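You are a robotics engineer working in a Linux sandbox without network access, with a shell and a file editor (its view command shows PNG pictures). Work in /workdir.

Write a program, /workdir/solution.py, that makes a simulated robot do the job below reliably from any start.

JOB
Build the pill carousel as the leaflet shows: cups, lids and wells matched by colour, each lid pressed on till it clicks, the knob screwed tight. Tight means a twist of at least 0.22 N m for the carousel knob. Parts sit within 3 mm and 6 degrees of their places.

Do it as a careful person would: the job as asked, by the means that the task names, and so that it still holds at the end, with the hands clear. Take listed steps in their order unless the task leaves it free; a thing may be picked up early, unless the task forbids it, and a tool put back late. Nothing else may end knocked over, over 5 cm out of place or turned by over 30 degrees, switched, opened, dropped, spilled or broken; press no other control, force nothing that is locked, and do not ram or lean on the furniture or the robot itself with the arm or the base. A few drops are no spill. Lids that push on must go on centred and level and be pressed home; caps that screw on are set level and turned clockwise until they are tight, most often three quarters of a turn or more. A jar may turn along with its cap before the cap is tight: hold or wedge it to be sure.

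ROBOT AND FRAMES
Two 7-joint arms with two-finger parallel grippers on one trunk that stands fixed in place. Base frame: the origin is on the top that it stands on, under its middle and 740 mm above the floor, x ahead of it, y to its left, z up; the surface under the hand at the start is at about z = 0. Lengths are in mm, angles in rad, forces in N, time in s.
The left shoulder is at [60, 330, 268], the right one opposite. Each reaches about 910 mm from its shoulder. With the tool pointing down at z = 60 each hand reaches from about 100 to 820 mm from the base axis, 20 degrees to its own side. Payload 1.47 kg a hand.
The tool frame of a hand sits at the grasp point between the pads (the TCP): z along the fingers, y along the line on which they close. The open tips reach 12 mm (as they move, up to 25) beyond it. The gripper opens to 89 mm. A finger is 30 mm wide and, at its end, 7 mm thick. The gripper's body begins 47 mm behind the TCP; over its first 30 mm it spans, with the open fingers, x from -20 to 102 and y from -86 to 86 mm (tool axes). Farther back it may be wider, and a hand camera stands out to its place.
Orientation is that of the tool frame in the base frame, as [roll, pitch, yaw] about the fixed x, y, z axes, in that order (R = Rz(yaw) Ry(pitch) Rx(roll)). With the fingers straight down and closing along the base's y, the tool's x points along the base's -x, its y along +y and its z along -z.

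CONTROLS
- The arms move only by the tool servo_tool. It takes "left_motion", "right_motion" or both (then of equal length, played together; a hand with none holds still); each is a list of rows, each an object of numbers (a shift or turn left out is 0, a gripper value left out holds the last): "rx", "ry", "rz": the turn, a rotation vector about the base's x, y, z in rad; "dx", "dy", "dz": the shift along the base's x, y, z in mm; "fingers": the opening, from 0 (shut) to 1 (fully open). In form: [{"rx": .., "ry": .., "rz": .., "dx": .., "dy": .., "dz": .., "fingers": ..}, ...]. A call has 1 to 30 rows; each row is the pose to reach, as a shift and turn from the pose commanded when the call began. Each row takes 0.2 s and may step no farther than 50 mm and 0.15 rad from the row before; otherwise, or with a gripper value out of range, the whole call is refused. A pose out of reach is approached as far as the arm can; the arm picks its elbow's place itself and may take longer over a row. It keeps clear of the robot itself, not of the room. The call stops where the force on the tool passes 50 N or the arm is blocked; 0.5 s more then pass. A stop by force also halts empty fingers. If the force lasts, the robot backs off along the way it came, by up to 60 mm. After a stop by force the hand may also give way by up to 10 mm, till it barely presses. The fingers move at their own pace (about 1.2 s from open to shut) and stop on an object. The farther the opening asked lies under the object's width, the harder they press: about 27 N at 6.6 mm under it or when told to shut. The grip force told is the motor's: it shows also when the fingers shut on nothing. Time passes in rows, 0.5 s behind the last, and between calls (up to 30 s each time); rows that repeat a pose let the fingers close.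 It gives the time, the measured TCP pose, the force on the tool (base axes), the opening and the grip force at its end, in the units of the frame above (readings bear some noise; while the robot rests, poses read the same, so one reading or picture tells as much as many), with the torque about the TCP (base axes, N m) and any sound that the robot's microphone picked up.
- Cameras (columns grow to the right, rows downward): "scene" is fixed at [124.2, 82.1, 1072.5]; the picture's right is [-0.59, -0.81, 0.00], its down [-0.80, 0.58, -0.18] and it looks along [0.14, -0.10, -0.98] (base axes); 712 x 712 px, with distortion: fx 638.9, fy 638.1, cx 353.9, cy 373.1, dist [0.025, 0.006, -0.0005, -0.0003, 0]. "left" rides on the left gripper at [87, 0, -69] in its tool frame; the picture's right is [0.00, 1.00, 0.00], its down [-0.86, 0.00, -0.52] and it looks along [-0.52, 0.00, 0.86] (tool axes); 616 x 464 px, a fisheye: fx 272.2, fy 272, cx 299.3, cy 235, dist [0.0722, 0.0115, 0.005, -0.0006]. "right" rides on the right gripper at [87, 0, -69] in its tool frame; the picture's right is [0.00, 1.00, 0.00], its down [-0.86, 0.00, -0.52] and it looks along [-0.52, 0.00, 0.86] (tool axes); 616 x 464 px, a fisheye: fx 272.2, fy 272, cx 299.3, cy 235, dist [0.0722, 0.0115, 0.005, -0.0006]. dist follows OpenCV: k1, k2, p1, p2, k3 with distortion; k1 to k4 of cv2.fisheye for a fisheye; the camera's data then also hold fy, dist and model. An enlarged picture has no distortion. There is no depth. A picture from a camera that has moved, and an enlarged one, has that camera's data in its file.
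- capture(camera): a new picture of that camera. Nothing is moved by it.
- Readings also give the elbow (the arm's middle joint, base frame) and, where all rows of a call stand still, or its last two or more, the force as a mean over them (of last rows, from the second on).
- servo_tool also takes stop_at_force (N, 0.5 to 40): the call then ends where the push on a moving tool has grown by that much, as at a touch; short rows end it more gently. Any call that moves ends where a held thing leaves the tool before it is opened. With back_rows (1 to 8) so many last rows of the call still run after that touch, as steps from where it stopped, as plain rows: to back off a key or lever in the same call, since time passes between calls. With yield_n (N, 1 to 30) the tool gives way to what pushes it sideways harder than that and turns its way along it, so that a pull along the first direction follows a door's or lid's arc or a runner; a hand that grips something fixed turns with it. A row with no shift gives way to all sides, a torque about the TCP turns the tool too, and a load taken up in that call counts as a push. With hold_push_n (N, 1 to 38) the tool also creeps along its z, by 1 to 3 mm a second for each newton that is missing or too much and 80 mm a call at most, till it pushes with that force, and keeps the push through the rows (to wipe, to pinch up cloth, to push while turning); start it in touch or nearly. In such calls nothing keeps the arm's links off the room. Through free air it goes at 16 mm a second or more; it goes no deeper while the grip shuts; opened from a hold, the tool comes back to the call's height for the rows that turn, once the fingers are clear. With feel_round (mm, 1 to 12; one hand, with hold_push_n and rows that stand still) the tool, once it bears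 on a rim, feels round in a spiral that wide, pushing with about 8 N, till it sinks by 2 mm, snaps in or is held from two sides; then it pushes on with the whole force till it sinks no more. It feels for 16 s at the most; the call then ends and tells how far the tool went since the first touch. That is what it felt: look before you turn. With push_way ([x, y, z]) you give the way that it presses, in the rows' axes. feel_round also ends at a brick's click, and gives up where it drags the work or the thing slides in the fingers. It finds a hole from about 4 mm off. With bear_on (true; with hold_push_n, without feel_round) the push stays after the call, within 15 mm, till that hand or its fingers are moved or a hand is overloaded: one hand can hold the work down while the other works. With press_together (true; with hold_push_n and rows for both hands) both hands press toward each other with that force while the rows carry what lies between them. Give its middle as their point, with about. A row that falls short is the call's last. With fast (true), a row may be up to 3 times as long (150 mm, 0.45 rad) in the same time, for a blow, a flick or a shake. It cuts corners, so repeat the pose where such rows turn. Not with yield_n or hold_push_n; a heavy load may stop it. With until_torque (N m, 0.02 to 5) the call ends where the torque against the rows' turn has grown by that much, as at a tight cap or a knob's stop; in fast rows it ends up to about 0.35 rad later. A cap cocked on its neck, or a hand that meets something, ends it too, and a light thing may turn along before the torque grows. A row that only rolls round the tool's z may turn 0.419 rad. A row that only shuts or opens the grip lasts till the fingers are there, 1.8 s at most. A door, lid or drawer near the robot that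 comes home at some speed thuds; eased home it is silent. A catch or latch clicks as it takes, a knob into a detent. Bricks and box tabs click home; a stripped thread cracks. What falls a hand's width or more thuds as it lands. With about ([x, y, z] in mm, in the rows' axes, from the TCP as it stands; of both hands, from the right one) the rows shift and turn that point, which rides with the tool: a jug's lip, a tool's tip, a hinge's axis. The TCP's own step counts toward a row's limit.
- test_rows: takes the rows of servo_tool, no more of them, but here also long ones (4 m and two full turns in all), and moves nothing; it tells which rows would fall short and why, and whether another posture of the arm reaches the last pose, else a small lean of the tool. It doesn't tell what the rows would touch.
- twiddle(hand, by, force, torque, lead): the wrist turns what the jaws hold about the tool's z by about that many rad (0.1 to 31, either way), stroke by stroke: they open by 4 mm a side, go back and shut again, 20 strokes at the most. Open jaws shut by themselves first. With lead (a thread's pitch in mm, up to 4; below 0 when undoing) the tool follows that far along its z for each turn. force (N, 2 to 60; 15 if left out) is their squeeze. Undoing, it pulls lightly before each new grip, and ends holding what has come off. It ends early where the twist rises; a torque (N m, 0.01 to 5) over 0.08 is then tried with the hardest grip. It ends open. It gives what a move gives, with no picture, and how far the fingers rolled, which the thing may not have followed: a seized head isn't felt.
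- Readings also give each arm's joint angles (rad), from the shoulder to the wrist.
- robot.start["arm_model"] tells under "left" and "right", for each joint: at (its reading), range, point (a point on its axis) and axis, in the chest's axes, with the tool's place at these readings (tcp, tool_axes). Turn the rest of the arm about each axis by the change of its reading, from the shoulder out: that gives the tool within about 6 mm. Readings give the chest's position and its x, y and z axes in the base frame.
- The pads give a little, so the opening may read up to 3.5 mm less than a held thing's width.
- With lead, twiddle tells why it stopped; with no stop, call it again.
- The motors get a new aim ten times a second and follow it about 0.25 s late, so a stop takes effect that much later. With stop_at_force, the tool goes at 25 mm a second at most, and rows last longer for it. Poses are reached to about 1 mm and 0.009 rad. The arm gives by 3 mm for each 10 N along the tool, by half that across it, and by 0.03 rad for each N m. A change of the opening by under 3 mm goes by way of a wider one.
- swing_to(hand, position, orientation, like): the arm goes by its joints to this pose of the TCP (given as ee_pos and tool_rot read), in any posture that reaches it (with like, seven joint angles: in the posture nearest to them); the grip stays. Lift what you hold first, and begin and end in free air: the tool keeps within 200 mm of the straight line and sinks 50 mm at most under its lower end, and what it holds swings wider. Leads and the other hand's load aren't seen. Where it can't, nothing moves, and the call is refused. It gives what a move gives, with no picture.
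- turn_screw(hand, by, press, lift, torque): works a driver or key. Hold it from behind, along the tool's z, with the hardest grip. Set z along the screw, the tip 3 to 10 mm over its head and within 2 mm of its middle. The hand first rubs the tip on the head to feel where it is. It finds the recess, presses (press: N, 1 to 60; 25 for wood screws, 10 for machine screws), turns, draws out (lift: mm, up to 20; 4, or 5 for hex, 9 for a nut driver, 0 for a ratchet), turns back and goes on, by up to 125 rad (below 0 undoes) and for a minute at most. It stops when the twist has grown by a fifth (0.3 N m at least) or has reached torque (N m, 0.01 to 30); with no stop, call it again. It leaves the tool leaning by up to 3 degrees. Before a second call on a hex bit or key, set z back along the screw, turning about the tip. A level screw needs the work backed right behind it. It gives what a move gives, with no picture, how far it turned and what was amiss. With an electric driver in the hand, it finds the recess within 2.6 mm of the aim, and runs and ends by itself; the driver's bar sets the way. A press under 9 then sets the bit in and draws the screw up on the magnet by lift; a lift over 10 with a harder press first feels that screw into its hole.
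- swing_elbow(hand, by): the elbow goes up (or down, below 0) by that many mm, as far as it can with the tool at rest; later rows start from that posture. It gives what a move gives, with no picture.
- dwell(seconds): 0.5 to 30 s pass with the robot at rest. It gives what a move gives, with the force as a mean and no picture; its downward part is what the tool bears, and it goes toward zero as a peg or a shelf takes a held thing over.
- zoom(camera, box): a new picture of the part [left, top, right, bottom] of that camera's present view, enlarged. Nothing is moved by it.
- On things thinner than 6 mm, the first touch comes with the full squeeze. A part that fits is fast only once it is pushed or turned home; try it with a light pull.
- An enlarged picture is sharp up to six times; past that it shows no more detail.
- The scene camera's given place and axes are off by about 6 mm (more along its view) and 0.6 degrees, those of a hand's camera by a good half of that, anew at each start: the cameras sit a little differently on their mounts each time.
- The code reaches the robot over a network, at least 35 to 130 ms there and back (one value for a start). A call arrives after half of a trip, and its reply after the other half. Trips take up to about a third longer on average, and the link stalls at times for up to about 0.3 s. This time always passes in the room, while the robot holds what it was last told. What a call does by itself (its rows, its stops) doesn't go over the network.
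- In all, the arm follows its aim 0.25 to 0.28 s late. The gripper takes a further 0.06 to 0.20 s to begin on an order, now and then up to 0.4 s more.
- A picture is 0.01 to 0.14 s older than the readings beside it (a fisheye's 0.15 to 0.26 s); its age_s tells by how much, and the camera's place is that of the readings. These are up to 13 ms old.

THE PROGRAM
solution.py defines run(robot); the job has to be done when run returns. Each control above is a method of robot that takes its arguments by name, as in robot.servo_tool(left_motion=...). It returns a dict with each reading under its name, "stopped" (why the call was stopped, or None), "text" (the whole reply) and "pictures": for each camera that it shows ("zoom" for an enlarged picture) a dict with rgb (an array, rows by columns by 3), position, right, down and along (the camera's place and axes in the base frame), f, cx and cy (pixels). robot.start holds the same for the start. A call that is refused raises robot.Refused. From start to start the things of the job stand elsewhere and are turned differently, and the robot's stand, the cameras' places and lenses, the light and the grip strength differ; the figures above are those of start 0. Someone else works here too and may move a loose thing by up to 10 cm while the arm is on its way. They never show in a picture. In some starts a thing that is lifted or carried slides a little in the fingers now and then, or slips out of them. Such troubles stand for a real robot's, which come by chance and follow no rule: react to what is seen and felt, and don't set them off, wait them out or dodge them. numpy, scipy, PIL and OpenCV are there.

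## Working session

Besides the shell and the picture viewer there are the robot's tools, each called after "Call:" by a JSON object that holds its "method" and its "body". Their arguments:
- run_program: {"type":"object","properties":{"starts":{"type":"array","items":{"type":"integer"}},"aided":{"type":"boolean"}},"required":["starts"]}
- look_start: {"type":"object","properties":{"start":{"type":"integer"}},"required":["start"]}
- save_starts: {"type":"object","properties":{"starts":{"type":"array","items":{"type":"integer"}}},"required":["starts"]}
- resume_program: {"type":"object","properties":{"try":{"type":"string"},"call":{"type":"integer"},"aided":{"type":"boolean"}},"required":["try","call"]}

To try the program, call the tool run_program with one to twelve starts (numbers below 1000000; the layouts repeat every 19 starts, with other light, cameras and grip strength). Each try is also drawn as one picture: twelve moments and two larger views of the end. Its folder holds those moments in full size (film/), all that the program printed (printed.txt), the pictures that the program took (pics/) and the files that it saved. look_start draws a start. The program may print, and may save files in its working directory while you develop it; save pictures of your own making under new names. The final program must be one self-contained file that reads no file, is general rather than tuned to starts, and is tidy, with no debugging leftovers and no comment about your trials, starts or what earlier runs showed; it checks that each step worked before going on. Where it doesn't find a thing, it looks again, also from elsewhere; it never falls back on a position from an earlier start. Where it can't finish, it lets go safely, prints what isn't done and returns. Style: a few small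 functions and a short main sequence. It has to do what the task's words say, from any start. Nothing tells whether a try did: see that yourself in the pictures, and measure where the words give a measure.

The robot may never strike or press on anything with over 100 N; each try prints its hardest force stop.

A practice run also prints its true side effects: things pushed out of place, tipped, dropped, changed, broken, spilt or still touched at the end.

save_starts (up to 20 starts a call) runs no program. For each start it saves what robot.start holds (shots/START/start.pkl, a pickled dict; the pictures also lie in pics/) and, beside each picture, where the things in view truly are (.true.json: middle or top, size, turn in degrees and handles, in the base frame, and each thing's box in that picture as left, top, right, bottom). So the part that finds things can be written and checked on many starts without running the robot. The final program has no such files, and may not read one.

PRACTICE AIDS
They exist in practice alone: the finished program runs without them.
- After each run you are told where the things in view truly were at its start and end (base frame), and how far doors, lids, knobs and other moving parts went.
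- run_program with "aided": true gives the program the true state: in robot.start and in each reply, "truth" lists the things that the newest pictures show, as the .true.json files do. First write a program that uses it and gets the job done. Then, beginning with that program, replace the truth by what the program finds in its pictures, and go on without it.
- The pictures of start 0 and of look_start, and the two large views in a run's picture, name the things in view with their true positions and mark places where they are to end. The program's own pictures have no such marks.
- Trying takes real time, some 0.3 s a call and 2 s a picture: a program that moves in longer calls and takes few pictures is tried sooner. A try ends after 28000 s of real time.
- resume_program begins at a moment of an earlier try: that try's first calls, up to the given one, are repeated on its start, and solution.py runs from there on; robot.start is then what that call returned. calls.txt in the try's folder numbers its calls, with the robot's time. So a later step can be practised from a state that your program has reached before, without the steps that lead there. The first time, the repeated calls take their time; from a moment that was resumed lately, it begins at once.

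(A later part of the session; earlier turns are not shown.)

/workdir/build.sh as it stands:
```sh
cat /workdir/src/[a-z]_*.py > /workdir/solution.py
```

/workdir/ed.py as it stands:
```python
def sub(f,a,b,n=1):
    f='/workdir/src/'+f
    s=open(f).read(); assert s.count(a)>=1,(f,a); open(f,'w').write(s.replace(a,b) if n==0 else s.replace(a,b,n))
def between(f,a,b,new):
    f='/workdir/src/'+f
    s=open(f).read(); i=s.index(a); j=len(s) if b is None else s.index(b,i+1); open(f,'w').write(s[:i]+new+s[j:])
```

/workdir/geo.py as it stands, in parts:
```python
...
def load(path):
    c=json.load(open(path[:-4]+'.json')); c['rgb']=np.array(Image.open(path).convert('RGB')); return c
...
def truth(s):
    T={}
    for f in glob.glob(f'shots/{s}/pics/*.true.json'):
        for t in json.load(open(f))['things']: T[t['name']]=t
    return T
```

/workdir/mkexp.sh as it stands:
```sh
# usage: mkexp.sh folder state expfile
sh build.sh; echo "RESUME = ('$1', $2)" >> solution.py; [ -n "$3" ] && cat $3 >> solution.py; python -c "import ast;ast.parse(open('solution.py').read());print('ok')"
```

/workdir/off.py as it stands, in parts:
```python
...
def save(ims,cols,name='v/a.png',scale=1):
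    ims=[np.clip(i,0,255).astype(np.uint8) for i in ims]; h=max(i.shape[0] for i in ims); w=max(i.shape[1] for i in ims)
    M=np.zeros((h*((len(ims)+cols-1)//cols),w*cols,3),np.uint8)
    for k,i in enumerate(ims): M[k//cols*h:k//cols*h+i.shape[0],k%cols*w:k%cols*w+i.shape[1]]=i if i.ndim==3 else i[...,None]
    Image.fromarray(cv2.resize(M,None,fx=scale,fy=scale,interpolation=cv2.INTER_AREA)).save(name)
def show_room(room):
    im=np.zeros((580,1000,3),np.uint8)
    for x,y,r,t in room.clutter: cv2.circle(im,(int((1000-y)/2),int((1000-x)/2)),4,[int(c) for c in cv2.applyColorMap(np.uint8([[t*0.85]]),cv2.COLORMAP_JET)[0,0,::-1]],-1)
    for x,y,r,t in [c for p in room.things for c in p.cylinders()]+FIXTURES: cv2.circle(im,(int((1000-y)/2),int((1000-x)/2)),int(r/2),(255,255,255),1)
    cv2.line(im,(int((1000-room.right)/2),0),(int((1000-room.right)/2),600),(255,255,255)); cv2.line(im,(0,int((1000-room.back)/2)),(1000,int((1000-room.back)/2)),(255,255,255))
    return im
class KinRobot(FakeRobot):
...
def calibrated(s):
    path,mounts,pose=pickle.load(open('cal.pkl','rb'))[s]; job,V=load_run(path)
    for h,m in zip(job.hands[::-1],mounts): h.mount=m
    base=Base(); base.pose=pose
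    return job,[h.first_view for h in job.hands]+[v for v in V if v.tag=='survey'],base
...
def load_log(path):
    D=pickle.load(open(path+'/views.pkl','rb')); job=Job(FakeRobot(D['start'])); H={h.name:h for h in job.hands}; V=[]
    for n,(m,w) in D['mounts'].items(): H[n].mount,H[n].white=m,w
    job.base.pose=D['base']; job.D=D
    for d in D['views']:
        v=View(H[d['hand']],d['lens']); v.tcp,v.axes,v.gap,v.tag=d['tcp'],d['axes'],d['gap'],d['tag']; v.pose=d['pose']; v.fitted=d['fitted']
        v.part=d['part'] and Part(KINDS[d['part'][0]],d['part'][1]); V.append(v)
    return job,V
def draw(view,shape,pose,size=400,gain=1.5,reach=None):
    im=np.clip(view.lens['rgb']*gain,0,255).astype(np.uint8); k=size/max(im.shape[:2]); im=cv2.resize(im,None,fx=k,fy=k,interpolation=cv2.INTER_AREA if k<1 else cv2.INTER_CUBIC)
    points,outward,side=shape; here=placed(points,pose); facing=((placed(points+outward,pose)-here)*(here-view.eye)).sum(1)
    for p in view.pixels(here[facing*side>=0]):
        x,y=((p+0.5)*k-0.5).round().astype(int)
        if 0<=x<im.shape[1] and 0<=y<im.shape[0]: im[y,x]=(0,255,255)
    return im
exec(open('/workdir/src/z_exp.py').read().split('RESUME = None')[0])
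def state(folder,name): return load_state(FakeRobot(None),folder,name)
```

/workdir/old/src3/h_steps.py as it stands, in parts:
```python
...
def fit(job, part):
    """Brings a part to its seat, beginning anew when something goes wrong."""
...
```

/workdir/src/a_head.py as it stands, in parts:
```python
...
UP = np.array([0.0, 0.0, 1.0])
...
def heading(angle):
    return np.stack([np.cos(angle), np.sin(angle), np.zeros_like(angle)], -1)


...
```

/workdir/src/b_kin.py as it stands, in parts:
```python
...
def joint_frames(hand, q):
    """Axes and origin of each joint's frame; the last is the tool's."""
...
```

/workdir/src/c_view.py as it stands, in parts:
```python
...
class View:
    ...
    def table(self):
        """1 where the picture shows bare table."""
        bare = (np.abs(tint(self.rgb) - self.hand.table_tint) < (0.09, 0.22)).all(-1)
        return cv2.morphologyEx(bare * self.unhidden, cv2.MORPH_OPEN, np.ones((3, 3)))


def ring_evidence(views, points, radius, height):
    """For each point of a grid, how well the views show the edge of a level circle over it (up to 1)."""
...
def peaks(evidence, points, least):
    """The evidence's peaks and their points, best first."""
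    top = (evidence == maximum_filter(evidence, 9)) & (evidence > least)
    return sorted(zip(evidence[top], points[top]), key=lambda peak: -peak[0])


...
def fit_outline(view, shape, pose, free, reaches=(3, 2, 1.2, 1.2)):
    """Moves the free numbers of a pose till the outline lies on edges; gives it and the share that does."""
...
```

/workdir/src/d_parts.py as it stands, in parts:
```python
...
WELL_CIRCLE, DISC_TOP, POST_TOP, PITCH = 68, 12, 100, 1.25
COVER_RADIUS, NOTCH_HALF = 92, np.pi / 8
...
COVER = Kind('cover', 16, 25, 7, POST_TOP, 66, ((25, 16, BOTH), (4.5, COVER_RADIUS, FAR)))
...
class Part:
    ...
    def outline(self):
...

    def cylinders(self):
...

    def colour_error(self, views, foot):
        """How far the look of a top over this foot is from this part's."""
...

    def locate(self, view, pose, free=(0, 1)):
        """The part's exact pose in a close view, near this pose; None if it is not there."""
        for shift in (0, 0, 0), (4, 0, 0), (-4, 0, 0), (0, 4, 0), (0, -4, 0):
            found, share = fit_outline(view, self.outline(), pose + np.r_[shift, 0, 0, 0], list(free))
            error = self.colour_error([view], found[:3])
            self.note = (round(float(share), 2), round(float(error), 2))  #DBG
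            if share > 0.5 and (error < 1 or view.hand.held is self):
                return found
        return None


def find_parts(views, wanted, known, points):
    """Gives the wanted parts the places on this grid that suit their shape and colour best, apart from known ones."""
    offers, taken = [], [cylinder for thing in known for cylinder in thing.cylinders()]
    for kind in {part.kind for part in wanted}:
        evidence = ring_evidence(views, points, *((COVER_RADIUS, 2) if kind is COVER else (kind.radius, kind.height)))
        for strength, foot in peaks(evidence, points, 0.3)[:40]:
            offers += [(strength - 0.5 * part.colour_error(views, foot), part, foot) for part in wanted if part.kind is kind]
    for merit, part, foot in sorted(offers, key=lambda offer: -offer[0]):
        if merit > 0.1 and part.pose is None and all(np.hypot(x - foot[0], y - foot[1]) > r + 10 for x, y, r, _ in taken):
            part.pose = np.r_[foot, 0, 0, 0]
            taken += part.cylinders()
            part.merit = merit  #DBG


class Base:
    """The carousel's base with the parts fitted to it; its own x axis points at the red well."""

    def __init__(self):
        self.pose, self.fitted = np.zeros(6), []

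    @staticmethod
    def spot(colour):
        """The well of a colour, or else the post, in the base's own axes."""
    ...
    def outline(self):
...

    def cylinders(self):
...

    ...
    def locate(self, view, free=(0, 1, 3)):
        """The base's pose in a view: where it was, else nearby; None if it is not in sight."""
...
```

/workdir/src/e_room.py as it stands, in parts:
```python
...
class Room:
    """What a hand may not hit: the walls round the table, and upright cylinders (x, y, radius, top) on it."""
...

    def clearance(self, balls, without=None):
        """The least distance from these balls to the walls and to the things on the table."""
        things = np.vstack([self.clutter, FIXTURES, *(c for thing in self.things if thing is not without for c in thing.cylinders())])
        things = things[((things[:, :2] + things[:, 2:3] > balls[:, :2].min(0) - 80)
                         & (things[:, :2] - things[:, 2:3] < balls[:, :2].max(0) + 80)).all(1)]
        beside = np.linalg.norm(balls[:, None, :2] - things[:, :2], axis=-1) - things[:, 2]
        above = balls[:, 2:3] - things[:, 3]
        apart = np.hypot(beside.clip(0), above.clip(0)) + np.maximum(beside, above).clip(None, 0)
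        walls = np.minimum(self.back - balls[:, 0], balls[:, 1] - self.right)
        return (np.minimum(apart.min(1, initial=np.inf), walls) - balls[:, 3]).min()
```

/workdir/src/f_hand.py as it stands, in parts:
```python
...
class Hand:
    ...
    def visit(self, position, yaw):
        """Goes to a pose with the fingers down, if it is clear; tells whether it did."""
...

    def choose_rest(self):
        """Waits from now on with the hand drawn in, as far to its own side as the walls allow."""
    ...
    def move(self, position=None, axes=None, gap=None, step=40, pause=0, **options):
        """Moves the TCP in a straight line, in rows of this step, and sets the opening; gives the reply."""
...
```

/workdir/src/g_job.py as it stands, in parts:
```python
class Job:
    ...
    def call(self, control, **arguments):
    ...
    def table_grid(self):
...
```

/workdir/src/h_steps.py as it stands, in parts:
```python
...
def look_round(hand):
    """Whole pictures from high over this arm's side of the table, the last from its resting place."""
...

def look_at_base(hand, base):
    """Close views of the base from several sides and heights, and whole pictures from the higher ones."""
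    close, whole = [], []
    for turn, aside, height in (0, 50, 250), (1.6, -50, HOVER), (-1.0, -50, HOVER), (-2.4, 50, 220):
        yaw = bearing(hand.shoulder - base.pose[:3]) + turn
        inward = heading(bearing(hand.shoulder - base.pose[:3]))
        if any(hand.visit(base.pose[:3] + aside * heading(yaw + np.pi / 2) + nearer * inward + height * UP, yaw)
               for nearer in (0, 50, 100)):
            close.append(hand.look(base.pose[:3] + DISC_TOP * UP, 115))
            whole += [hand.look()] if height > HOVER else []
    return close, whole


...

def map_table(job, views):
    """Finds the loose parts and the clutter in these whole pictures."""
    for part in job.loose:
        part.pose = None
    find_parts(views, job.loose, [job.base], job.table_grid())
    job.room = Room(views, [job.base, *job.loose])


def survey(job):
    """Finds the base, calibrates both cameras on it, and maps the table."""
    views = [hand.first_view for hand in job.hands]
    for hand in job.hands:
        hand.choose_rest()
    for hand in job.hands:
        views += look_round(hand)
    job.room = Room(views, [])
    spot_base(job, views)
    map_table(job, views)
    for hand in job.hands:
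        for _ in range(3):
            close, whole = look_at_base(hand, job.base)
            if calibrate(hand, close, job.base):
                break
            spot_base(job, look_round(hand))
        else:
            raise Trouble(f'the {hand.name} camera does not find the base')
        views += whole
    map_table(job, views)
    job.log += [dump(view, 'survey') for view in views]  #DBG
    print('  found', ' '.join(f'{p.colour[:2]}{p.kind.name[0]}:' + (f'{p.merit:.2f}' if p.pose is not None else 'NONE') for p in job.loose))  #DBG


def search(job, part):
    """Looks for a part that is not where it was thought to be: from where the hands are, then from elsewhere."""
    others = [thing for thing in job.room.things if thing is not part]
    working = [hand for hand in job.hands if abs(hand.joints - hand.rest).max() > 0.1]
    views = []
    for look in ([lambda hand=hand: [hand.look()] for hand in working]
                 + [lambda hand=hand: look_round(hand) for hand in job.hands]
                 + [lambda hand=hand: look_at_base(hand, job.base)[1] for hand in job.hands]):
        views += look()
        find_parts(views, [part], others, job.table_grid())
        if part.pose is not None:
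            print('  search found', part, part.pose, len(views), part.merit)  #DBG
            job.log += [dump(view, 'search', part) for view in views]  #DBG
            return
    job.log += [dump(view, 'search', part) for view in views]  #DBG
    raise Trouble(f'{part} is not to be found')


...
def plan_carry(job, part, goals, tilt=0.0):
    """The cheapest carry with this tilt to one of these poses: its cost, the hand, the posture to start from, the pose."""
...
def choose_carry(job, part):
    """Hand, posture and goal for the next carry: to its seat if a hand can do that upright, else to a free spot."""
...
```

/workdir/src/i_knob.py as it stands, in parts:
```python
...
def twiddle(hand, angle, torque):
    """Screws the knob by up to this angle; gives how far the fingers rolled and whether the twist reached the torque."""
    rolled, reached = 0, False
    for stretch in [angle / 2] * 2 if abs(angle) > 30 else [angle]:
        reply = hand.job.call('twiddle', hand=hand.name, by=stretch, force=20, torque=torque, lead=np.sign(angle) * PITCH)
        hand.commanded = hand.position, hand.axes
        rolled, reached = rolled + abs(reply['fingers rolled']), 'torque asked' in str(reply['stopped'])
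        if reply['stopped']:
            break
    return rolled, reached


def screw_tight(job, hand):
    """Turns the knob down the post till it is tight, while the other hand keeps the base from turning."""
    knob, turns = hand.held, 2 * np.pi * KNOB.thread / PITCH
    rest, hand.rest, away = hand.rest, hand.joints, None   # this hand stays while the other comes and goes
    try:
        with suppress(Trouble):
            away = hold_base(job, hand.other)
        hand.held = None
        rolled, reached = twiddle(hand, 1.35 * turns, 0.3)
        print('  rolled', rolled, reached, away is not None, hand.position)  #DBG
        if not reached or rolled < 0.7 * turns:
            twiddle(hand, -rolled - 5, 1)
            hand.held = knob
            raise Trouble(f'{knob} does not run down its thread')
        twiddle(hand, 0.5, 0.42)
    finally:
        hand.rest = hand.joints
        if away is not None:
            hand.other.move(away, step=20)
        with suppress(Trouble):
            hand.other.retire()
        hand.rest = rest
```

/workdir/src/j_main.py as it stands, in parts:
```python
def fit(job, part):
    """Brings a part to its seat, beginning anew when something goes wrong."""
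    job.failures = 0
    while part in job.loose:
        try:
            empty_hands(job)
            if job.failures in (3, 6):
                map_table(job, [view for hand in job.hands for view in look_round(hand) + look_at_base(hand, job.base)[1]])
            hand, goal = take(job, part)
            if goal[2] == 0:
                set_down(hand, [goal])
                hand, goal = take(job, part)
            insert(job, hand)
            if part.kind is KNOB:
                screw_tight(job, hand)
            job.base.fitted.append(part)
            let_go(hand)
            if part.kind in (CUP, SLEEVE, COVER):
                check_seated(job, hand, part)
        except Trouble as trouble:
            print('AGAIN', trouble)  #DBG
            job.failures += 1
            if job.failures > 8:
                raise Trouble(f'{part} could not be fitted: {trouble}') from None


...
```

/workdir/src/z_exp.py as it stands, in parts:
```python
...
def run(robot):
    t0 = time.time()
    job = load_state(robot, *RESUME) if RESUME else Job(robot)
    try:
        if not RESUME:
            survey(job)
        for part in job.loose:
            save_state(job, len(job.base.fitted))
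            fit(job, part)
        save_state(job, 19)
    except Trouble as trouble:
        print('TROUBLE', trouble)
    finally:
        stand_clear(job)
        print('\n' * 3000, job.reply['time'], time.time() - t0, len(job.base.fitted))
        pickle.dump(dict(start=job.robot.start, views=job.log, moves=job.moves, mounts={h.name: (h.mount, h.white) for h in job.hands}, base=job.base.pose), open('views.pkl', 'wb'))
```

```bash
cd /workdir; export OMP_NUM_THREADS=1; python - <<'E'
import pickle; print(sorted(pickle.load(open('cal.pkl','rb')).keys()))
E
cat > t_plan.py <<'E'
from off import *
import sys,time
ims=[]
for s in map(int,sys.argv[1:]):
    job,V,base=calibrated(s); job.base=base; T=geo.truth(s); job.robot=KinRobot(job.robot.start); job.robot.r.update(text='',stopped=None)
    for h in job.hands: h.choose_rest()
    t=time.time(); find_parts(V,job.loose,[base],job.table_grid()); job.room=Room(V,[base,*job.loose]); ims.append(show_room(job.room))
    print(s,round(time.time()-t,1),' '.join(f'{p.colour[:2]}{p.kind.name[0]}:' + (f'{p.merit:.2f}' if p.pose is not None else 'NONE') for p in job.loose))
    for p in list(job.loose):
        t=time.time()
        try:
            hand,q,goal=choose_carry(job,p); ax=joint_frames(hand,q)[-1][0]; t=time.time()-t
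            c=plan_carry(job,p,[goal],np.arcsin(ax[2,0]))[0]
            print(f'{p.colour[:2]}{p.kind.name[0]}',hand.name[0],round(c),'' if goal[2] else (p.pose[:2],round(float(np.arcsin(ax[2,0])),2),goal[:2]),f'{t:.1f}s',end=' | ')
        except Trouble as e: print(e,p.pose)
        p.pose=None; base.fitted.append(p)
    print()
save(ims,2,scale=0.9)
E
(python t_plan.py 7 11 12 > v/p1.txt 2>&1 &  python t_plan.py 16 17 3 4 > v/p2.txt 2>&1; wait); cat v/p1.txt v/p2.txt
```

```text
[3, 4, 7, 11, 12, 16]
   > 0.0 swing_to 
   > 0.0 swing_to 
7 12.0 grc:0.62 yec:0.65 orc:0.67 rec:0.28 grc:0.79 pic:0.73 puc:0.61 blc:0.72 grl:0.71 yel:0.77 orl:0.63 rel:0.88 grl:0.75 pil:0.79 pul:0.83 bll:0.60 whs:0.79 whc:0.56 blk:0.78
grc l -14  1.6s | yec l -14  3.5s | orc l -13  2.5s | rec l -19 (array([ -8., 216.]), -0.45, array([330., 291.])) 16.5s | grc l -19 (array([168., 186.]), -0.25, array([380.,  66.])) 16.6s | pic l -16 (array([206., 292.]), -0.25, array([330., 291.])) 18.2s | puc l -11  3.6s | blc r -8  2.1s | grl r -16 (array([ 152., -278.]), -0.45, array([ 305., -484.])) 16.9s | yel r -14  2.6s | orl r -19 (array([ 206., -404.]), -0.25, array([ 305., -484.])) 11.2s | rel r -16 (array([ 180., -172.]), -0.25, array([ 330., -334.])) 14.5s | grl r -14  1.4s | pil r -14  2.6s | pul r -15  2.6s | bll l -7 (array([ 134., -430.]), 0.75, array([ 330., -459.])) 15.5s | whs r -17  1.2s | whc l -16  0.8s | blk r -16 (array([  28., -236.]), -0.45, array([ 330., -384.])) 7.8s | 
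   > 0.0 swing_to 
   > 0.0 swing_to 
11 12.0 grc:0.70 yec:0.45 orc:0.52 rec:0.57 grc:0.80 pic:0.74 puc:0.65 blc:0.67 grl:0.85 yel:0.77 orl:0.72 rel:0.82 grl:0.75 pil:0.81 pul:0.81 bll:0.80 whs:0.72 whc:0.53 blk:0.72
grc l -14  1.4s | yec l -14  1.3s | orc l -14  1.5s | rec l -19 (array([236., 374.]), -0.25, array([430., 206.])) 7.6s | grc l -14  1.6s | pic l -14  0.9s | puc l -19 (array([192., 234.]), -0.25, array([355., 381.])) 10.7s | blc l -10  1.4s | grl l -14  2.5s | yel r -12  2.0s | orl r -14  1.8s | rel r -14  1.8s | grl r -13  1.0s | pil r -12  2.1s | pul r -12  2.3s | bll l -11  1.4s | whs l -16  1.0s | whc l -15  0.4s | blk l -16  1.0s | 
   > 0.0 swing_to 
   > 0.0 swing_to 
12 10.7 grc:0.50 yec:0.67 orc:0.57 rec:0.61 grc:0.73 pic:0.70 puc:0.64 blc:0.63 grl:0.81 yel:0.74 orl:0.77 rel:0.88 grl:0.80 pil:0.82 pul:0.86 bll:0.80 whs:0.66 whc:0.39 blk:0.78
grc l -12  1.6s | yec l -13  1.6s | orc r -12  1.6s | rec l -13  1.6s | grc l -14  1.6s | pic l -12  1.9s | puc r -14  1.7s | blc l -11  1.6s | grl r -19 (array([ 254., -330.]), -0.25, array([ 305., -461.])) 6.4s | yel r -12  1.3s | orl r -13  1.1s | rel r -14  1.0s | grl r -12  1.1s | pil r -13  1.2s | pul r -14  1.0s | bll r -11 (array([ 186., -414.]), -0.25, array([ 355., -436.])) 5.7s | whs l -18  1.1s | whc l -14  0.4s | blk r -19 (array([ 194., -336.]), -0.45, array([ 330., -486.])) 7.6s | 
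   > 0.0 swing_to 
   > 0.0 swing_to 
16 14.0 grc:0.65 yec:0.62 orc:0.62 rec:0.51 grc:0.69 pic:0.75 puc:0.66 blc:0.72 grl:0.76 yel:0.77 orl:0.74 rel:0.84 grl:0.78 pil:0.84 pul:0.83 bll:0.66 whs:0.77 whc:0.54 blk:0.73
grc l -13  0.9s | yec l -14  3.2s | orc l -13  2.5s | rec l -17 (array([168., 316.]), -0.45, array([330., 316.])) 14.6s | grc l -14 (array([166., 252.]), -0.25, array([355., 166.])) 13.9s | pic r -8  2.6s | puc r -12  3.6s | blc l -11  3.7s | grl r -19 (array([ 124., -196.]), -0.45, array([ 355., -184.])) 22.9s | yel r -14  2.7s | orl r -14  3.7s | rel l -12  2.7s | grl r -13  1.9s | pil r -12  5.4s | pul r -15  3.2s | bll r -19 (array([ 172., -432.]), -0.45, array([ 355., -409.])) 11.3s | whs l -16  1.9s | whc l -15  0.7s | blk l -14 (array([ 198., -330.]), -0.25, array([ 330., -209.])) 7.2s | 
Traceback (most recent call last):
  File "/workdir/t_plan.py", line 5, in <module>
    job,V,base=calibrated(s); job.base=base; T=geo.truth(s); job.robot=KinRobot(job.robot.start); job.robot.r.update(text='',stopped=None)
               ~~~~~~~~~~^^^
  File "/workdir/off.py", line 31, in calibrated
    path,mounts,pose=pickle.load(open('cal.pkl','rb'))[s]; job,V=load_run(path)
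                     ~~~~~~~~~~~~~~~~~~~~~~~~~~~~~~~~~^^^
KeyError: 17
```

```bash
cd /workdir; grep "state 18" runs/018_start11/printed.txt; sh mkexp.sh 018_start11 18
```

```text
-- call 404 state 18
ok
```

Call:
{"method": "resume_program", "body": {"try": "018_start11", "call": 404}}

```text
start 11: the program ran to its end; ended at 1288 s after 203 calls; force stops 0; side effects: none; picture: runs/027_start11/film.png
truly, at the start (base frame, mm): carousel base middle [351.0, 34.0, 50.0], turned -92.0 degrees; red pill cup middle [237.0, 373.0, 21.0], turned 60.0 degrees; orange pill cup middle [330.0, 321.0, 21.0], turned -114.0 degrees; yellow pill cup middle [202.0, 117.0, 21.0], turned -60.0 degrees; green pill cup middle [384.0, 228.0, 21.0], turned -127.0 degrees; blue pill cup middle [410.0, 290.0, 21.0], turned 76.0 degrees; purple pill cup middle [191.0, 235.0, 21.0], turned 37.0 degrees; pink pill cup middle [393.0, 366.0, 21.0], turned 87.0 degrees; grey pill cup middle [285.0, 197.0, 21.0], turned 134.0 degrees; spacer sleeve middle [519.0, 60.0, 26.0], turned 109.0 degrees; carousel cover middle [560.0, 301.0, 13.0], turned -100.0 degrees; red cup lid middle [352.0, -127.0, 7.0], turned 114.0 degrees; orange cup lid middle [336.0, -306.0, 7.0], turned -99.0 degrees; yellow cup lid middle [519.0, -173.0, 7.0], turned 89.0 degrees; green cup lid middle [192.0, -19.0, 7.0], turned -117.0 degrees; blue cup lid middle [256.0, -268.0, 7.0], turned -124.0 degrees
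truly, at the end (base frame, mm): carousel base middle [351.0, 34.0, 50.0], turned -92.0 degrees; orange pill cup middle [305.0, 84.0, 35.0], turned -100.0 degrees; yellow pill cup middle [354.0, 102.0, 35.0], turned -32.0 degrees; green pill cup middle [401.0, 81.0, 35.0], turned -160.0 degrees; blue pill cup middle [420.0, 32.0, 35.0], turned -1.0 degrees; purple pill cup middle [398.0, -14.0, 35.0], turned 81.0 degrees; pink pill cup middle [349.0, -33.0, 35.0], turned 55.0 degrees; grey pill cup middle [302.0, -12.0, 35.0], turned 88.0 degrees; spacer sleeve middle [351.0, 34.0, 40.0], turned 115.0 degrees; carousel cover middle [351.0, 34.0, 79.0], turned 154.0 degrees; red cup lid middle [284.0, 37.0, 53.0], turned 156.0 degrees; orange cup lid middle [305.0, 84.0, 53.0], turned -71.0 degrees; yellow cup lid middle [354.0, 102.0, 53.0], turned 132.0 degrees; green cup lid middle [401.0, 81.0, 53.0], turned -74.0 degrees; blue cup lid middle [420.0, 32.0, 53.0], turned -141.0 degrees; purple cup lid middle [398.0, -14.0, 53.0], turned -38.0 degrees
















































































































































































































































































































































































































































































































































































































































































































































































































































































































































































































































































































































































































































































































































































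























































































































































































































































































































































































































































































































































































































































































































































































































































































































































































































































































































































































 1288.4 793.562164068222 18
```

```bash
cd /workdir; grep -v '^ *$' runs/027_start11/printed.txt | cut -c1-260 | head -80
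```

```text
-- call 404 state 18
697 take the black knob left [ 166.52 -145.15    0.      0.  ] (0.56, 0.33) tilt -0.00 gap 34.0 grip [ 0.08  0.   30.4 ] across 0.2 
     base [351.46  33.66   3.1 ] (0.4, 0.69)
     held (0.94, 2.01) [ 0.03 -0.22 -0.18]
     in [-0.4   0.06  0.  ] [-0.3  0.8 -0.5] False
  holding 9 -0.6509999999999999 [ 1.12 -1.61  2.16] [-2.9 -2.2 13.1]
   > 789.0 twiddle fingers rolled: 18.5
   > 789.0 twiddle strokes: 7
   > 852.1 twiddle fingers rolled: 15.533
   > 852.1 twiddle strokes: 6
  rolled 34.033 False True [351.   34.5 124.4]
   > 922.1 twiddle fingers rolled: -17.802
   > 922.1 twiddle strokes: 6
   > 999.4 twiddle fingers rolled: -15.708
   > 999.4 twiddle strokes: 6
AGAIN the black knob does not run down its thread
AGAIN the black knob is not in the fingers
  search found the black knob [344. 468.   0.   0.   0.   0.] 7 0.28543450588141783
AGAIN no hand can reach the black knob
1131 take the black knob left [343.89 469.91   0.     0.  ] (0.52, 0.41) tilt -0.00 gap 35.9 grip [ 0.05 -0.   30.3 ] across 0.2 
AGAIN the black knob is not in the fingers
  search found the black knob [346. 472.   0.   0.   0.   0.] 1 0.4643746418996584
1148 take the black knob left [343.25 470.17   0.     0.  ] (0.58, 0.42) tilt -0.00 gap 35.7 grip [-0.54 -0.   30.3 ] across 0.5 
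AGAIN the black knob is not in the fingers
  search found the black knob [346. 472.   0.   0.   0.   0.] 1 0.4042167297407757
1165 take the black knob left [342.83 470.65   0.     0.  ] (0.56, 0.42) tilt -0.00 gap 35.6 grip [-0.69  0.   30.3 ] across 0.2 
AGAIN the black knob is not in the fingers
AGAIN the black knob is not where it was
  search found the black knob [274. 542.   0.   0.   0.   0.] 1 0.4161963886212263
1265 take the black knob left [275.58 539.2    0.     0.  ] (0.52, 0.51) tilt -0.00 gap 35.8 grip [-0.72  0.   30.4 ] across 0.4 
AGAIN the black knob is not in the fingers
  search found the black knob [276. 540.   0.   0.   0.   0.] 1 0.42778732432968425
1282 take the black knob left [275.52 539.35   0.     0.  ] (0.52, 0.56) tilt -0.00 gap 36.4 grip [-0.79  0.   29.9 ] across 0.2 
AGAIN the black knob is not in the fingers
TROUBLE the black knob could not be fitted: the black knob is not in the fingers
 1288.4 793.562164068222 18
```

```bash
cd /workdir; export OMP_NUM_THREADS=1; cat > t9.py <<'E'
from off import *
job,V=load_log('runs/027_start11'); ims=[]
for v in V:
    if v.tag=='take':
        pose,share=fit_outline(v,v.part.outline(),v.pose,[0,1]); print(share,pose[:2]); ims.append(draw(v,v.part.outline(),pose,400))
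S=[v for v in V if v.tag=='search']
save(ims[:6]+[S[k].lens['rgb'][32:432,108:508] for k in (0,7)],4)
E
python t9.py
```

```text
0.5625 [ 166.52 -145.15]
0.5208333333333334 [343.89 469.91]
0.375 [345.15 471.07]
0.3958333333333333 [344.75 471.38]
0.4583333333333333 [276.56 469.65]
0.5208333333333334 [275.58 539.2 ]
0.4375 [277.05 539.85]
```

View /workdir/v/a.png

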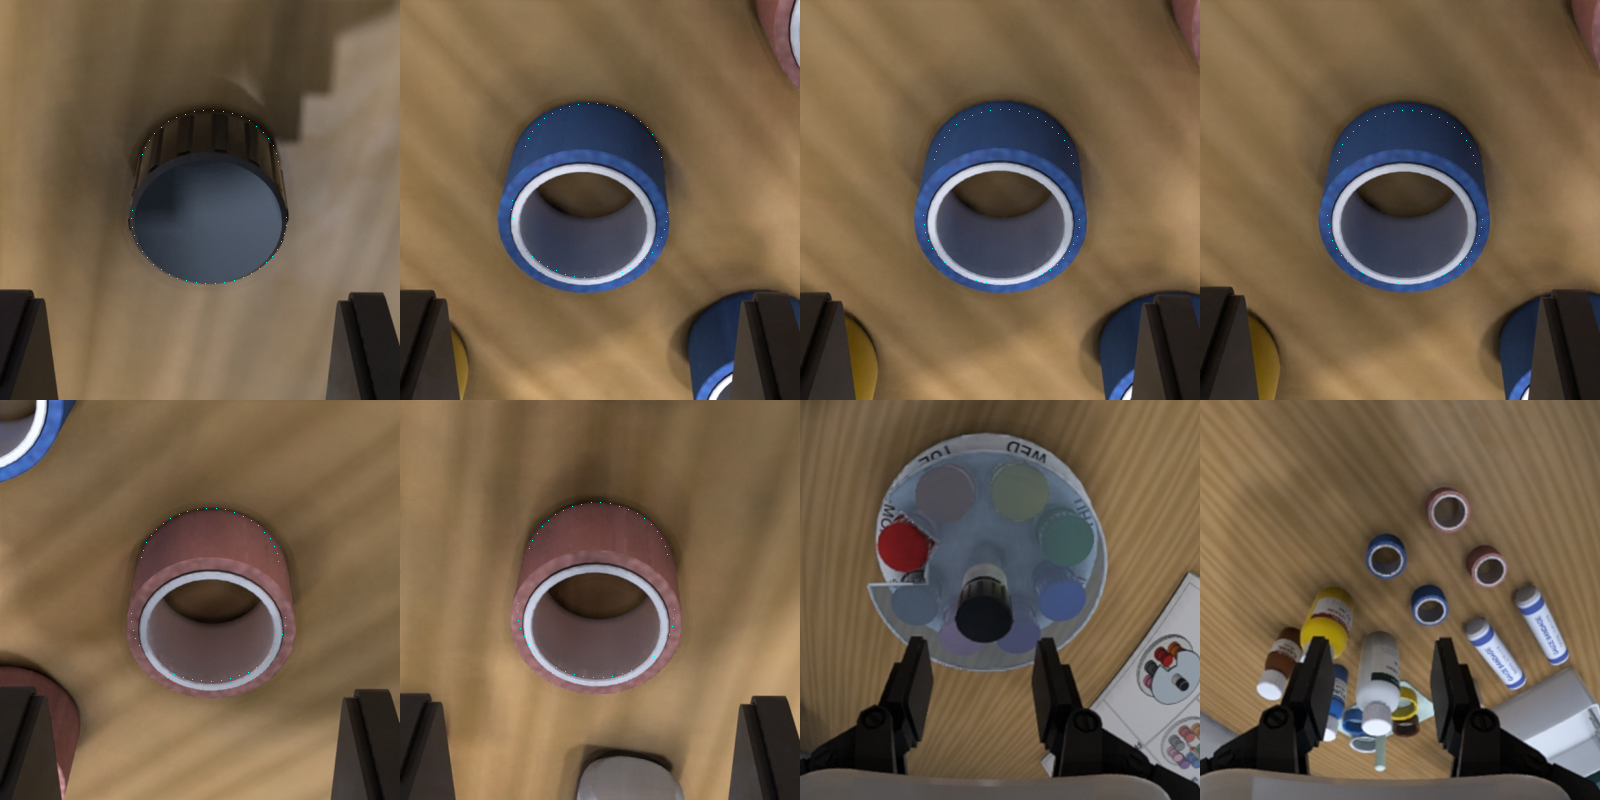

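```bash
cd /workdir; cat > e3.py <<'E'
from ed import *
between('d_parts.py','    def locate(self, view, pose, free=(0, 1)):','class Base','''    def locate(self, view, pose, free=(0, 1)):
        """The part's exact pose in a close view, near this pose; None if it is not there."""
        fits = [fit_outline(view, self.outline(), pose + np.r_[shift, 0, 0, 0, 0], list(free))
                for shift in ((0, 0), (4, 0), (-4, 0), (0, 4), (0, -4))]
        found, share = max(fits, key=lambda fit: fit[1] - 0.02 * np.linalg.norm(fit[0] - pose))
        self.note = (round(float(share), 2), round(float(self.colour_error([view], found[:3])), 2))  #DBG
        return found if share > 0.42 and (view.hand.held is self or self.colour_error([view], found[:3]) < 1) else None


def find_parts(views, wanted, taken, points):
    """Gives the wanted parts the places on this grid that suit their shape and colour best, outside of these cylinders."""
    offers = []
    for kind in {part.kind for part in wanted}:
        evidence = ring_evidence(views, points, *((COVER_RADIUS, 2) if kind is COVER else (kind.radius, kind.height)))
        for strength, foot in peaks(evidence, points, 0.3)[:40]:
            offers += [(strength - 0.5 * part.colour_error(views, foot), part, foot) for part in wanted if part.kind is kind]
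    for merit, part, foot in sorted(offers, key=lambda offer: -offer[0]):
        if merit > 0.1 and part.pose is None and all(np.hypot(x - foot[0], y - foot[1]) > r + 10 for x, y, r, _ in taken):
            part.pose = np.r_[foot, 0, 0, 0]
            taken = taken + part.cylinders()
            part.merit = merit  #DBG


''')
sub('h_steps.py',"find_parts(views, job.loose, [job.base], job.table_grid())","find_parts(views, job.loose, job.base.cylinders() + clutter, job.table_grid())")
sub('h_steps.py','''def map_table(job, views):
    """Finds the loose parts and the clutter in these whole pictures."""
''','''def map_table(job, views):
    """Finds the loose parts and the clutter in these whole pictures."""
    clutter = job.room.core() if job.failures else []
''')
sub('h_steps.py',"others = [thing for thing in job.room.things if thing is not part]","others = job.room.core() + [cylinder for thing in job.room.things for cylinder in thing.cylinders()]")
sub('e_room.py',"    def clearance(self",'''    def core(self):
        """The middles of the clutter's cylinders: what is seen there is no part of the carousel."""
        return [(x, y, 0, top) for x, y, _, top in self.clutter]

    def clearance(self''')
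between('i_knob.py','    rolled, reached = 0, False','def screw_tight','''    rolled, way = 0, np.sign(angle)
    for _ in range(8):
        reply = hand.job.call('twiddle', hand=hand.name, by=way * min(abs(angle) - rolled, 31), force=20, torque=torque, lead=way * PITCH)
        hand.commanded = hand.position, hand.axes
        rolled += abs(reply['fingers rolled'])
        if reply['stopped'] or rolled > abs(angle) - 0.3:
            break
    return rolled, 'torque asked' in str(reply['stopped'])


''')
sub('i_knob.py',"""            twiddle(hand, -rolled - 5, 1)
""","""            twiddle(hand, -rolled - 6, 1)
            hand.move(gap=0)
""")
E
python e3.py; sh mkexp.sh 018_start11 18
```

```text
ok
```

```bash
cd /workdir; cat > e3.py <<'E'
from ed import *
sub('h_steps.py',"def look_at_base(",'''def look_elsewhere(hand):
    """Whole pictures from some places, picked at random, over this arm's side of the table."""
    views = []
    for inward, reach, look in hand.job.random.uniform((-0.6, 300, -np.pi), (1.4, 480, np.pi), (6, 3)):
        if hand.visit(hand.shoulder * (1, 1, 0) + reach * heading(hand.side * inward) + 290 * UP, look):
            views.append(hand.look())
    return views


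def look_at_base(''')
sub('h_steps.py','''def map_table(job, views):
    """Finds the loose parts and the clutter in these whole pictures."""
    clutter = job.room.core() if job.failures else []
''','''def map_table(job, views, clutter=()):
    """Finds the loose parts, outside of the clutter that is known, and the clutter in these whole pictures."""
''')
sub('h_steps.py',"job.base.cylinders() + clutter","[*job.base.cylinders(), *clutter]")
sub('h_steps.py',"""        views += whole
    map_table(job, views)
""","""        views += whole
    map_table(job, views)
    for hand in job.hands * 2:
        if any(part.pose is None for part in job.parts):
            views += look_elsewhere(hand)
            map_table(job, views)
""")
between('h_steps.py',"    for look in ([lambda","        find_parts(views, [part]","""    for look, hand in [(lambda hand: [hand.look()], hand) for hand in working] + list(product((look_round, look_elsewhere), job.hands)):
        views += look(hand)
""")
sub('j_main.py',"map_table(job, [view for hand in job.hands for view in look_round(hand) + look_at_base(hand, job.base)[1]])","map_table(job, [view for hand in job.hands for view in look_round(hand) + look_elsewhere(hand)], job.room.core())")
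sub('z_exp.py',"print('\\n' * 3000,","print('\\n' * 3000 + 'END',")
E
python e3.py; sh mkexp.sh 018_start11 18
```

```text
ok
```

Call:
{"method": "resume_program", "body": {"try": "018_start11", "call": 404}}

```text
start 11: the program ran to its end; ended at 911 s after 29 calls; force stops 0; side effects: none; picture: runs/028_start11/film.png
truly, at the start (base frame, mm): carousel base middle [351.0, 34.0, 50.0], turned -92.0 degrees; red pill cup middle [237.0, 373.0, 21.0], turned 60.0 degrees; orange pill cup middle [330.0, 321.0, 21.0], turned -114.0 degrees; yellow pill cup middle [202.0, 117.0, 21.0], turned -60.0 degrees; green pill cup middle [384.0, 228.0, 21.0], turned -127.0 degrees; blue pill cup middle [410.0, 290.0, 21.0], turned 76.0 degrees; purple pill cup middle [191.0, 235.0, 21.0], turned 37.0 degrees; pink pill cup middle [393.0, 366.0, 21.0], turned 87.0 degrees; grey pill cup middle [285.0, 197.0, 21.0], turned 134.0 degrees; spacer sleeve middle [519.0, 60.0, 26.0], turned 109.0 degrees; carousel cover middle [560.0, 301.0, 13.0], turned -100.0 degrees; red cup lid middle [352.0, -127.0, 7.0], turned 114.0 degrees; orange cup lid middle [336.0, -306.0, 7.0], turned -99.0 degrees; yellow cup lid middle [519.0, -173.0, 7.0], turned 89.0 degrees; green cup lid middle [192.0, -19.0, 7.0], turned -117.0 degrees; blue cup lid middle [256.0, -268.0, 7.0], turned -124.0 degrees
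truly, at the end (base frame, mm): carousel base middle [351.0, 34.0, 50.0], turned -92.0 degrees; red pill cup middle [283.0, 37.0, 35.0], turned -77.0 degrees; orange pill cup middle [305.0, 84.0, 35.0], turned -101.0 degrees; yellow pill cup middle [354.0, 102.0, 35.0], turned -32.0 degrees; green pill cup middle [401.0, 80.0, 35.0], turned -160.0 degrees; blue pill cup middle [420.0, 32.0, 35.0], turned -1.0 degrees; purple pill cup middle [398.0, -15.0, 35.0], turned 81.0 degrees; pink pill cup middle [349.0, -33.0, 35.0], turned 55.0 degrees; grey pill cup middle [302.0, -12.0, 35.0], turned 88.0 degrees; spacer sleeve middle [351.0, 34.0, 40.0], turned 115.0 degrees; carousel cover middle [351.0, 34.0, 78.0], turned 154.0 degrees; red cup lid middle [283.0, 37.0, 53.0], turned 156.0 degrees; orange cup lid middle [305.0, 84.0, 53.0], turned -71.0 degrees; yellow cup lid middle [354.0, 102.0, 53.0], turned 132.0 degrees; green cup lid middle [401.0, 80.0, 53.0], turned -74.0 degrees; blue cup lid middle [420.0, 32.0, 53.0], turned -141.0 degrees



















































































































































































































































































































































































































































































































































































































































































































































































































































































































































































































































































































































































































































































































































































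

















































































































































































































































































































































































































































































































































































































































































































































































































































































































































































































































































































































































END 911.4 341.1811935901642 19
```

```bash
cd /workdir; grep -v '^ *$' runs/028_start11/printed.txt | cut -c1-260 | head -40; sh build.sh
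```

```text
-- call 404 state 18
697 take the black knob left [ 166.43 -145.35    0.      0.  ] (0.6, 0.29) tilt -0.00 gap 33.9 grip [ 0.35  0.   30.6 ] across 0.3 
     base [351.18  33.75   3.1 ] (0.37, 0.69)
     held (1.0, 2.0) [ 0.2  -0.29 -0.36]
     in [-0.32  0.28 -0.  ] [-1.2  0.1  0.7] False
  holding 9 -0.6509999999999999 [ 1.22 -2.2   2.06] [-2.2 -3.1 13.4]
   > 788.0 twiddle fingers rolled: 18.326
   > 788.0 twiddle strokes: 7
   > 852.5 twiddle fingers rolled: 15.708
   > 852.5 twiddle strokes: 6
   > 888.5 twiddle fingers rolled: 3.613
   > 888.5 twiddle strokes: 4
   > 888.5 twiddle stopped: the twist at the wrist rose to the torque asked for
  rolled 37.647 True True [350.5  34.7 125.1]
   > 901.3 twiddle fingers rolled: 0.017
   > 901.3 twiddle strokes: 2
   > 901.3 twiddle stopped: the twist at the wrist rose to the torque asked for
-- call 432 state 19
END 911.4 341.1811935901642 19
```

View /workdir/runs/028_start11/film.png

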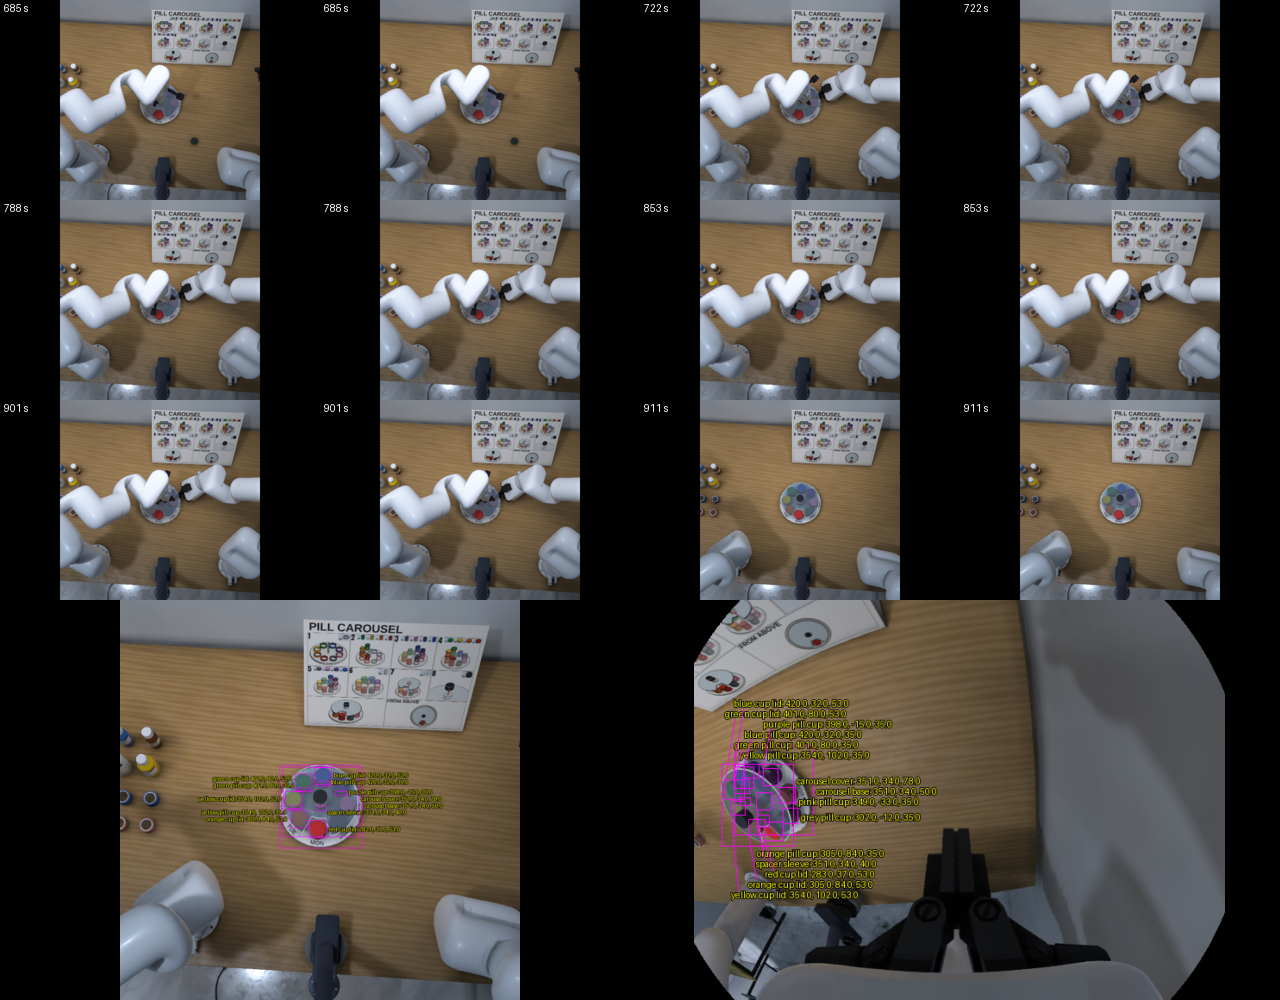

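Call:
{"method": "run_program", "body": {"starts": [19,20,21,22,23,24,25,26,27,28,29,30]}}

```text
start 19: the program ran to its end; ended at 977 s after 460 calls; force stops 0; side effects: none; picture: runs/029_start19/film.png
truly, at the start (base frame, mm): carousel base middle [345.0, -71.0, 50.0], turned -92.0 degrees; red pill cup middle [139.0, 234.0, 21.0], turned 34.0 degrees; orange pill cup middle [453.0, 241.0, 21.0], turned 56.0 degrees; yellow pill cup middle [427.0, 150.0, 21.0], turned -79.0 degrees; green pill cup middle [333.0, 305.0, 21.0], turned 80.0 degrees; blue pill cup middle [303.0, 86.0, 21.0], turned -69.0 degrees; purple pill cup middle [187.0, 19.0, 21.0], turned -49.0 degrees; pink pill cup middle [339.0, 230.0, 21.0], turned -120.0 degrees; grey pill cup middle [205.0, 177.0, 21.0], turned -68.0 degrees; spacer sleeve middle [426.0, 72.0, 26.0], turned -103.0 degrees; carousel cover middle [651.0, 213.0, 13.0], turned 114.0 degrees; red cup lid middle [321.0, -248.0, 7.0], turned -90.0 degrees; orange cup lid middle [259.0, -318.0, 7.0], turned 105.0 degrees; yellow cup lid middle [387.0, -228.0, 7.0], turned -67.0 degrees; green cup lid middle [226.0, -246.0, 7.0], turned -155.0 degrees; blue cup lid middle [271.0, -391.0, 7.0], turned 24.0 degrees
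truly, at the end (base frame, mm): carousel base middle [345.0, -72.0, 50.0], turned -92.0 degrees; red pill cup middle [277.0, -69.0, 35.0], turned -27.0 degrees; orange pill cup middle [299.0, -21.0, 35.0], turned 83.0 degrees; yellow pill cup middle [348.0, -3.0, 35.0], turned -71.0 degrees; green pill cup middle [395.0, -26.0, 35.0], turned 18.0 degrees; blue pill cup middle [413.0, -74.0, 35.0], turned -91.0 degrees; purple pill cup middle [391.0, -122.0, 35.0], turned 38.0 degrees; pink pill cup middle [342.0, -139.0, 35.0], turned -152.0 degrees; grey pill cup middle [295.0, -117.0, 35.0], turned -50.0 degrees; spacer sleeve middle [345.0, -71.0, 40.0], turned -107.0 degrees; carousel cover middle [345.0, -71.0, 78.0], turned 155.0 degrees; red cup lid middle [277.0, -69.0, 53.0], turned -32.0 degrees; orange cup lid middle [299.0, -21.0, 53.0], turned 172.0 degrees; yellow cup lid middle [348.0, -3.0, 53.0], turned -79.0 degrees; green cup lid middle [395.0, -26.0, 53.0], turned -147.0 degrees; blue cup lid middle [413.0, -74.0, 53.0], turned 91.0 degrees







































































































































































































































































































































































































































































































































































































































































































































































































































































































































































































































































































































































































































































































































































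




























































































































































































































































































































































































































































































































































































































































































































































































































































































































































































































































































































































































END 977.4 1570.1222517490387 19

start 20: the program ran to its end; ended at 953 s after 431 calls; force stops 0; side effects: none; picture: runs/029_start20/film.png
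truly, at the start (base frame, mm): carousel base middle [336.0, 14.0, 50.0], turned -91.0 degrees; red pill cup middle [314.0, 416.0, 21.0], turned 5.0 degrees; orange pill cup middle [453.0, 194.0, 21.0], turned -136.0 degrees; yellow pill cup middle [374.0, 183.0, 21.0], turned 102.0 degrees; green pill cup middle [433.0, 282.0, 21.0], turned -89.0 degrees; blue pill cup middle [287.0, 282.0, 21.0], turned 142.0 degrees; purple pill cup middle [165.0, 107.0, 21.0], turned -95.0 degrees; pink pill cup middle [354.0, 321.0, 21.0], turned 122.0 degrees; grey pill cup middle [196.0, 269.0, 21.0], turned -165.0 degrees; spacer sleeve middle [397.0, 402.0, 26.0], turned -17.0 degrees; carousel cover middle [622.0, 268.0, 13.0], turned 35.0 degrees; red cup lid middle [325.0, -151.0, 7.0], turned -101.0 degrees; orange cup lid middle [368.0, -362.0, 7.0], turned 45.0 degrees; yellow cup lid middle [473.0, -212.0, 7.0], turned -145.0 degrees; green cup lid middle [155.0, -43.0, 7.0], turned 98.0 degrees; blue cup lid middle [210.0, -296.0, 7.0], turned -84.0 degrees
truly, at the end (base frame, mm): carousel base middle [336.0, 14.0, 50.0], turned -92.0 degrees; red pill cup middle [268.0, 16.0, 35.0], turned -106.0 degrees; orange pill cup middle [289.0, 64.0, 35.0], turned -85.0 degrees; yellow pill cup middle [338.0, 81.0, 35.0], turned 110.0 degrees; green pill cup middle [386.0, 60.0, 35.0], turned -100.0 degrees; blue pill cup middle [405.0, 12.0, 35.0], turned 93.0 degrees; purple pill cup middle [383.0, -36.0, 35.0], turned -17.0 degrees; pink pill cup middle [334.0, -54.0, 35.0], turned 109.0 degrees; grey pill cup middle [287.0, -33.0, 35.0], turned 151.0 degrees; spacer sleeve middle [337.0, 14.0, 40.0], turned -8.0 degrees; carousel cover middle [336.0, 13.0,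 78.0], turned 156.0 degrees; red cup lid middle [268.0, 16.0, 53.0], turned -55.0 degrees; orange cup lid middle [289.0, 64.0, 53.0], turned 103.0 degrees; yellow cup lid middle [338.0, 81.0, 53.0], turned 1.0 degrees; green cup lid middle [386.0, 60.0, 53.0], turned 136.0 degrees; blue cup lid middle [405.0, 12.0, 53.0], turned -67.0 degrees






































































































































































































































































































































































































































































































































































































































































































































































































































































































































































































































































































































































































































































































































































































































































































































































































































































































































































































































































































































































































































































































































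





























































































































































































































































































































































































































END 952.7 1524.4484493732452 19

start 21: the program ran to its end; ended at 910 s after 424 calls; force stops 0; side effects: none; picture: runs/029_start21/film.png
truly, at the start (base frame, mm): carousel base middle [370.0, -20.0, 50.0], turned -90.0 degrees; red pill cup middle [158.0, 244.0, 21.0], turned 133.0 degrees; orange pill cup middle [483.0, 196.0, 21.0], turned -141.0 degrees; yellow pill cup middle [400.0, 128.0, 21.0], turned 123.0 degrees; green pill cup middle [307.0, 363.0, 21.0], turned 80.0 degrees; blue pill cup middle [411.0, 240.0, 21.0], turned -42.0 degrees; purple pill cup middle [324.0, 196.0, 21.0], turned 176.0 degrees; pink pill cup middle [464.0, 354.0, 21.0], turned 73.0 degrees; grey pill cup middle [230.0, 167.0, 21.0], turned -57.0 degrees; spacer sleeve middle [506.0, 260.0, 26.0], turned 151.0 degrees; carousel cover middle [645.0, 210.0, 13.0], turned -99.0 degrees; red cup lid middle [336.0, -190.0, 7.0], turned -96.0 degrees; orange cup lid middle [349.0, -365.0, 7.0], turned 72.0 degrees; yellow cup lid middle [477.0, -261.0, 7.0], turned -169.0 degrees; green cup lid middle [258.0, -231.0, 7.0], turned -84.0 degrees; blue cup lid middle [274.0, -415.0, 7.0], turned -53.0 degrees
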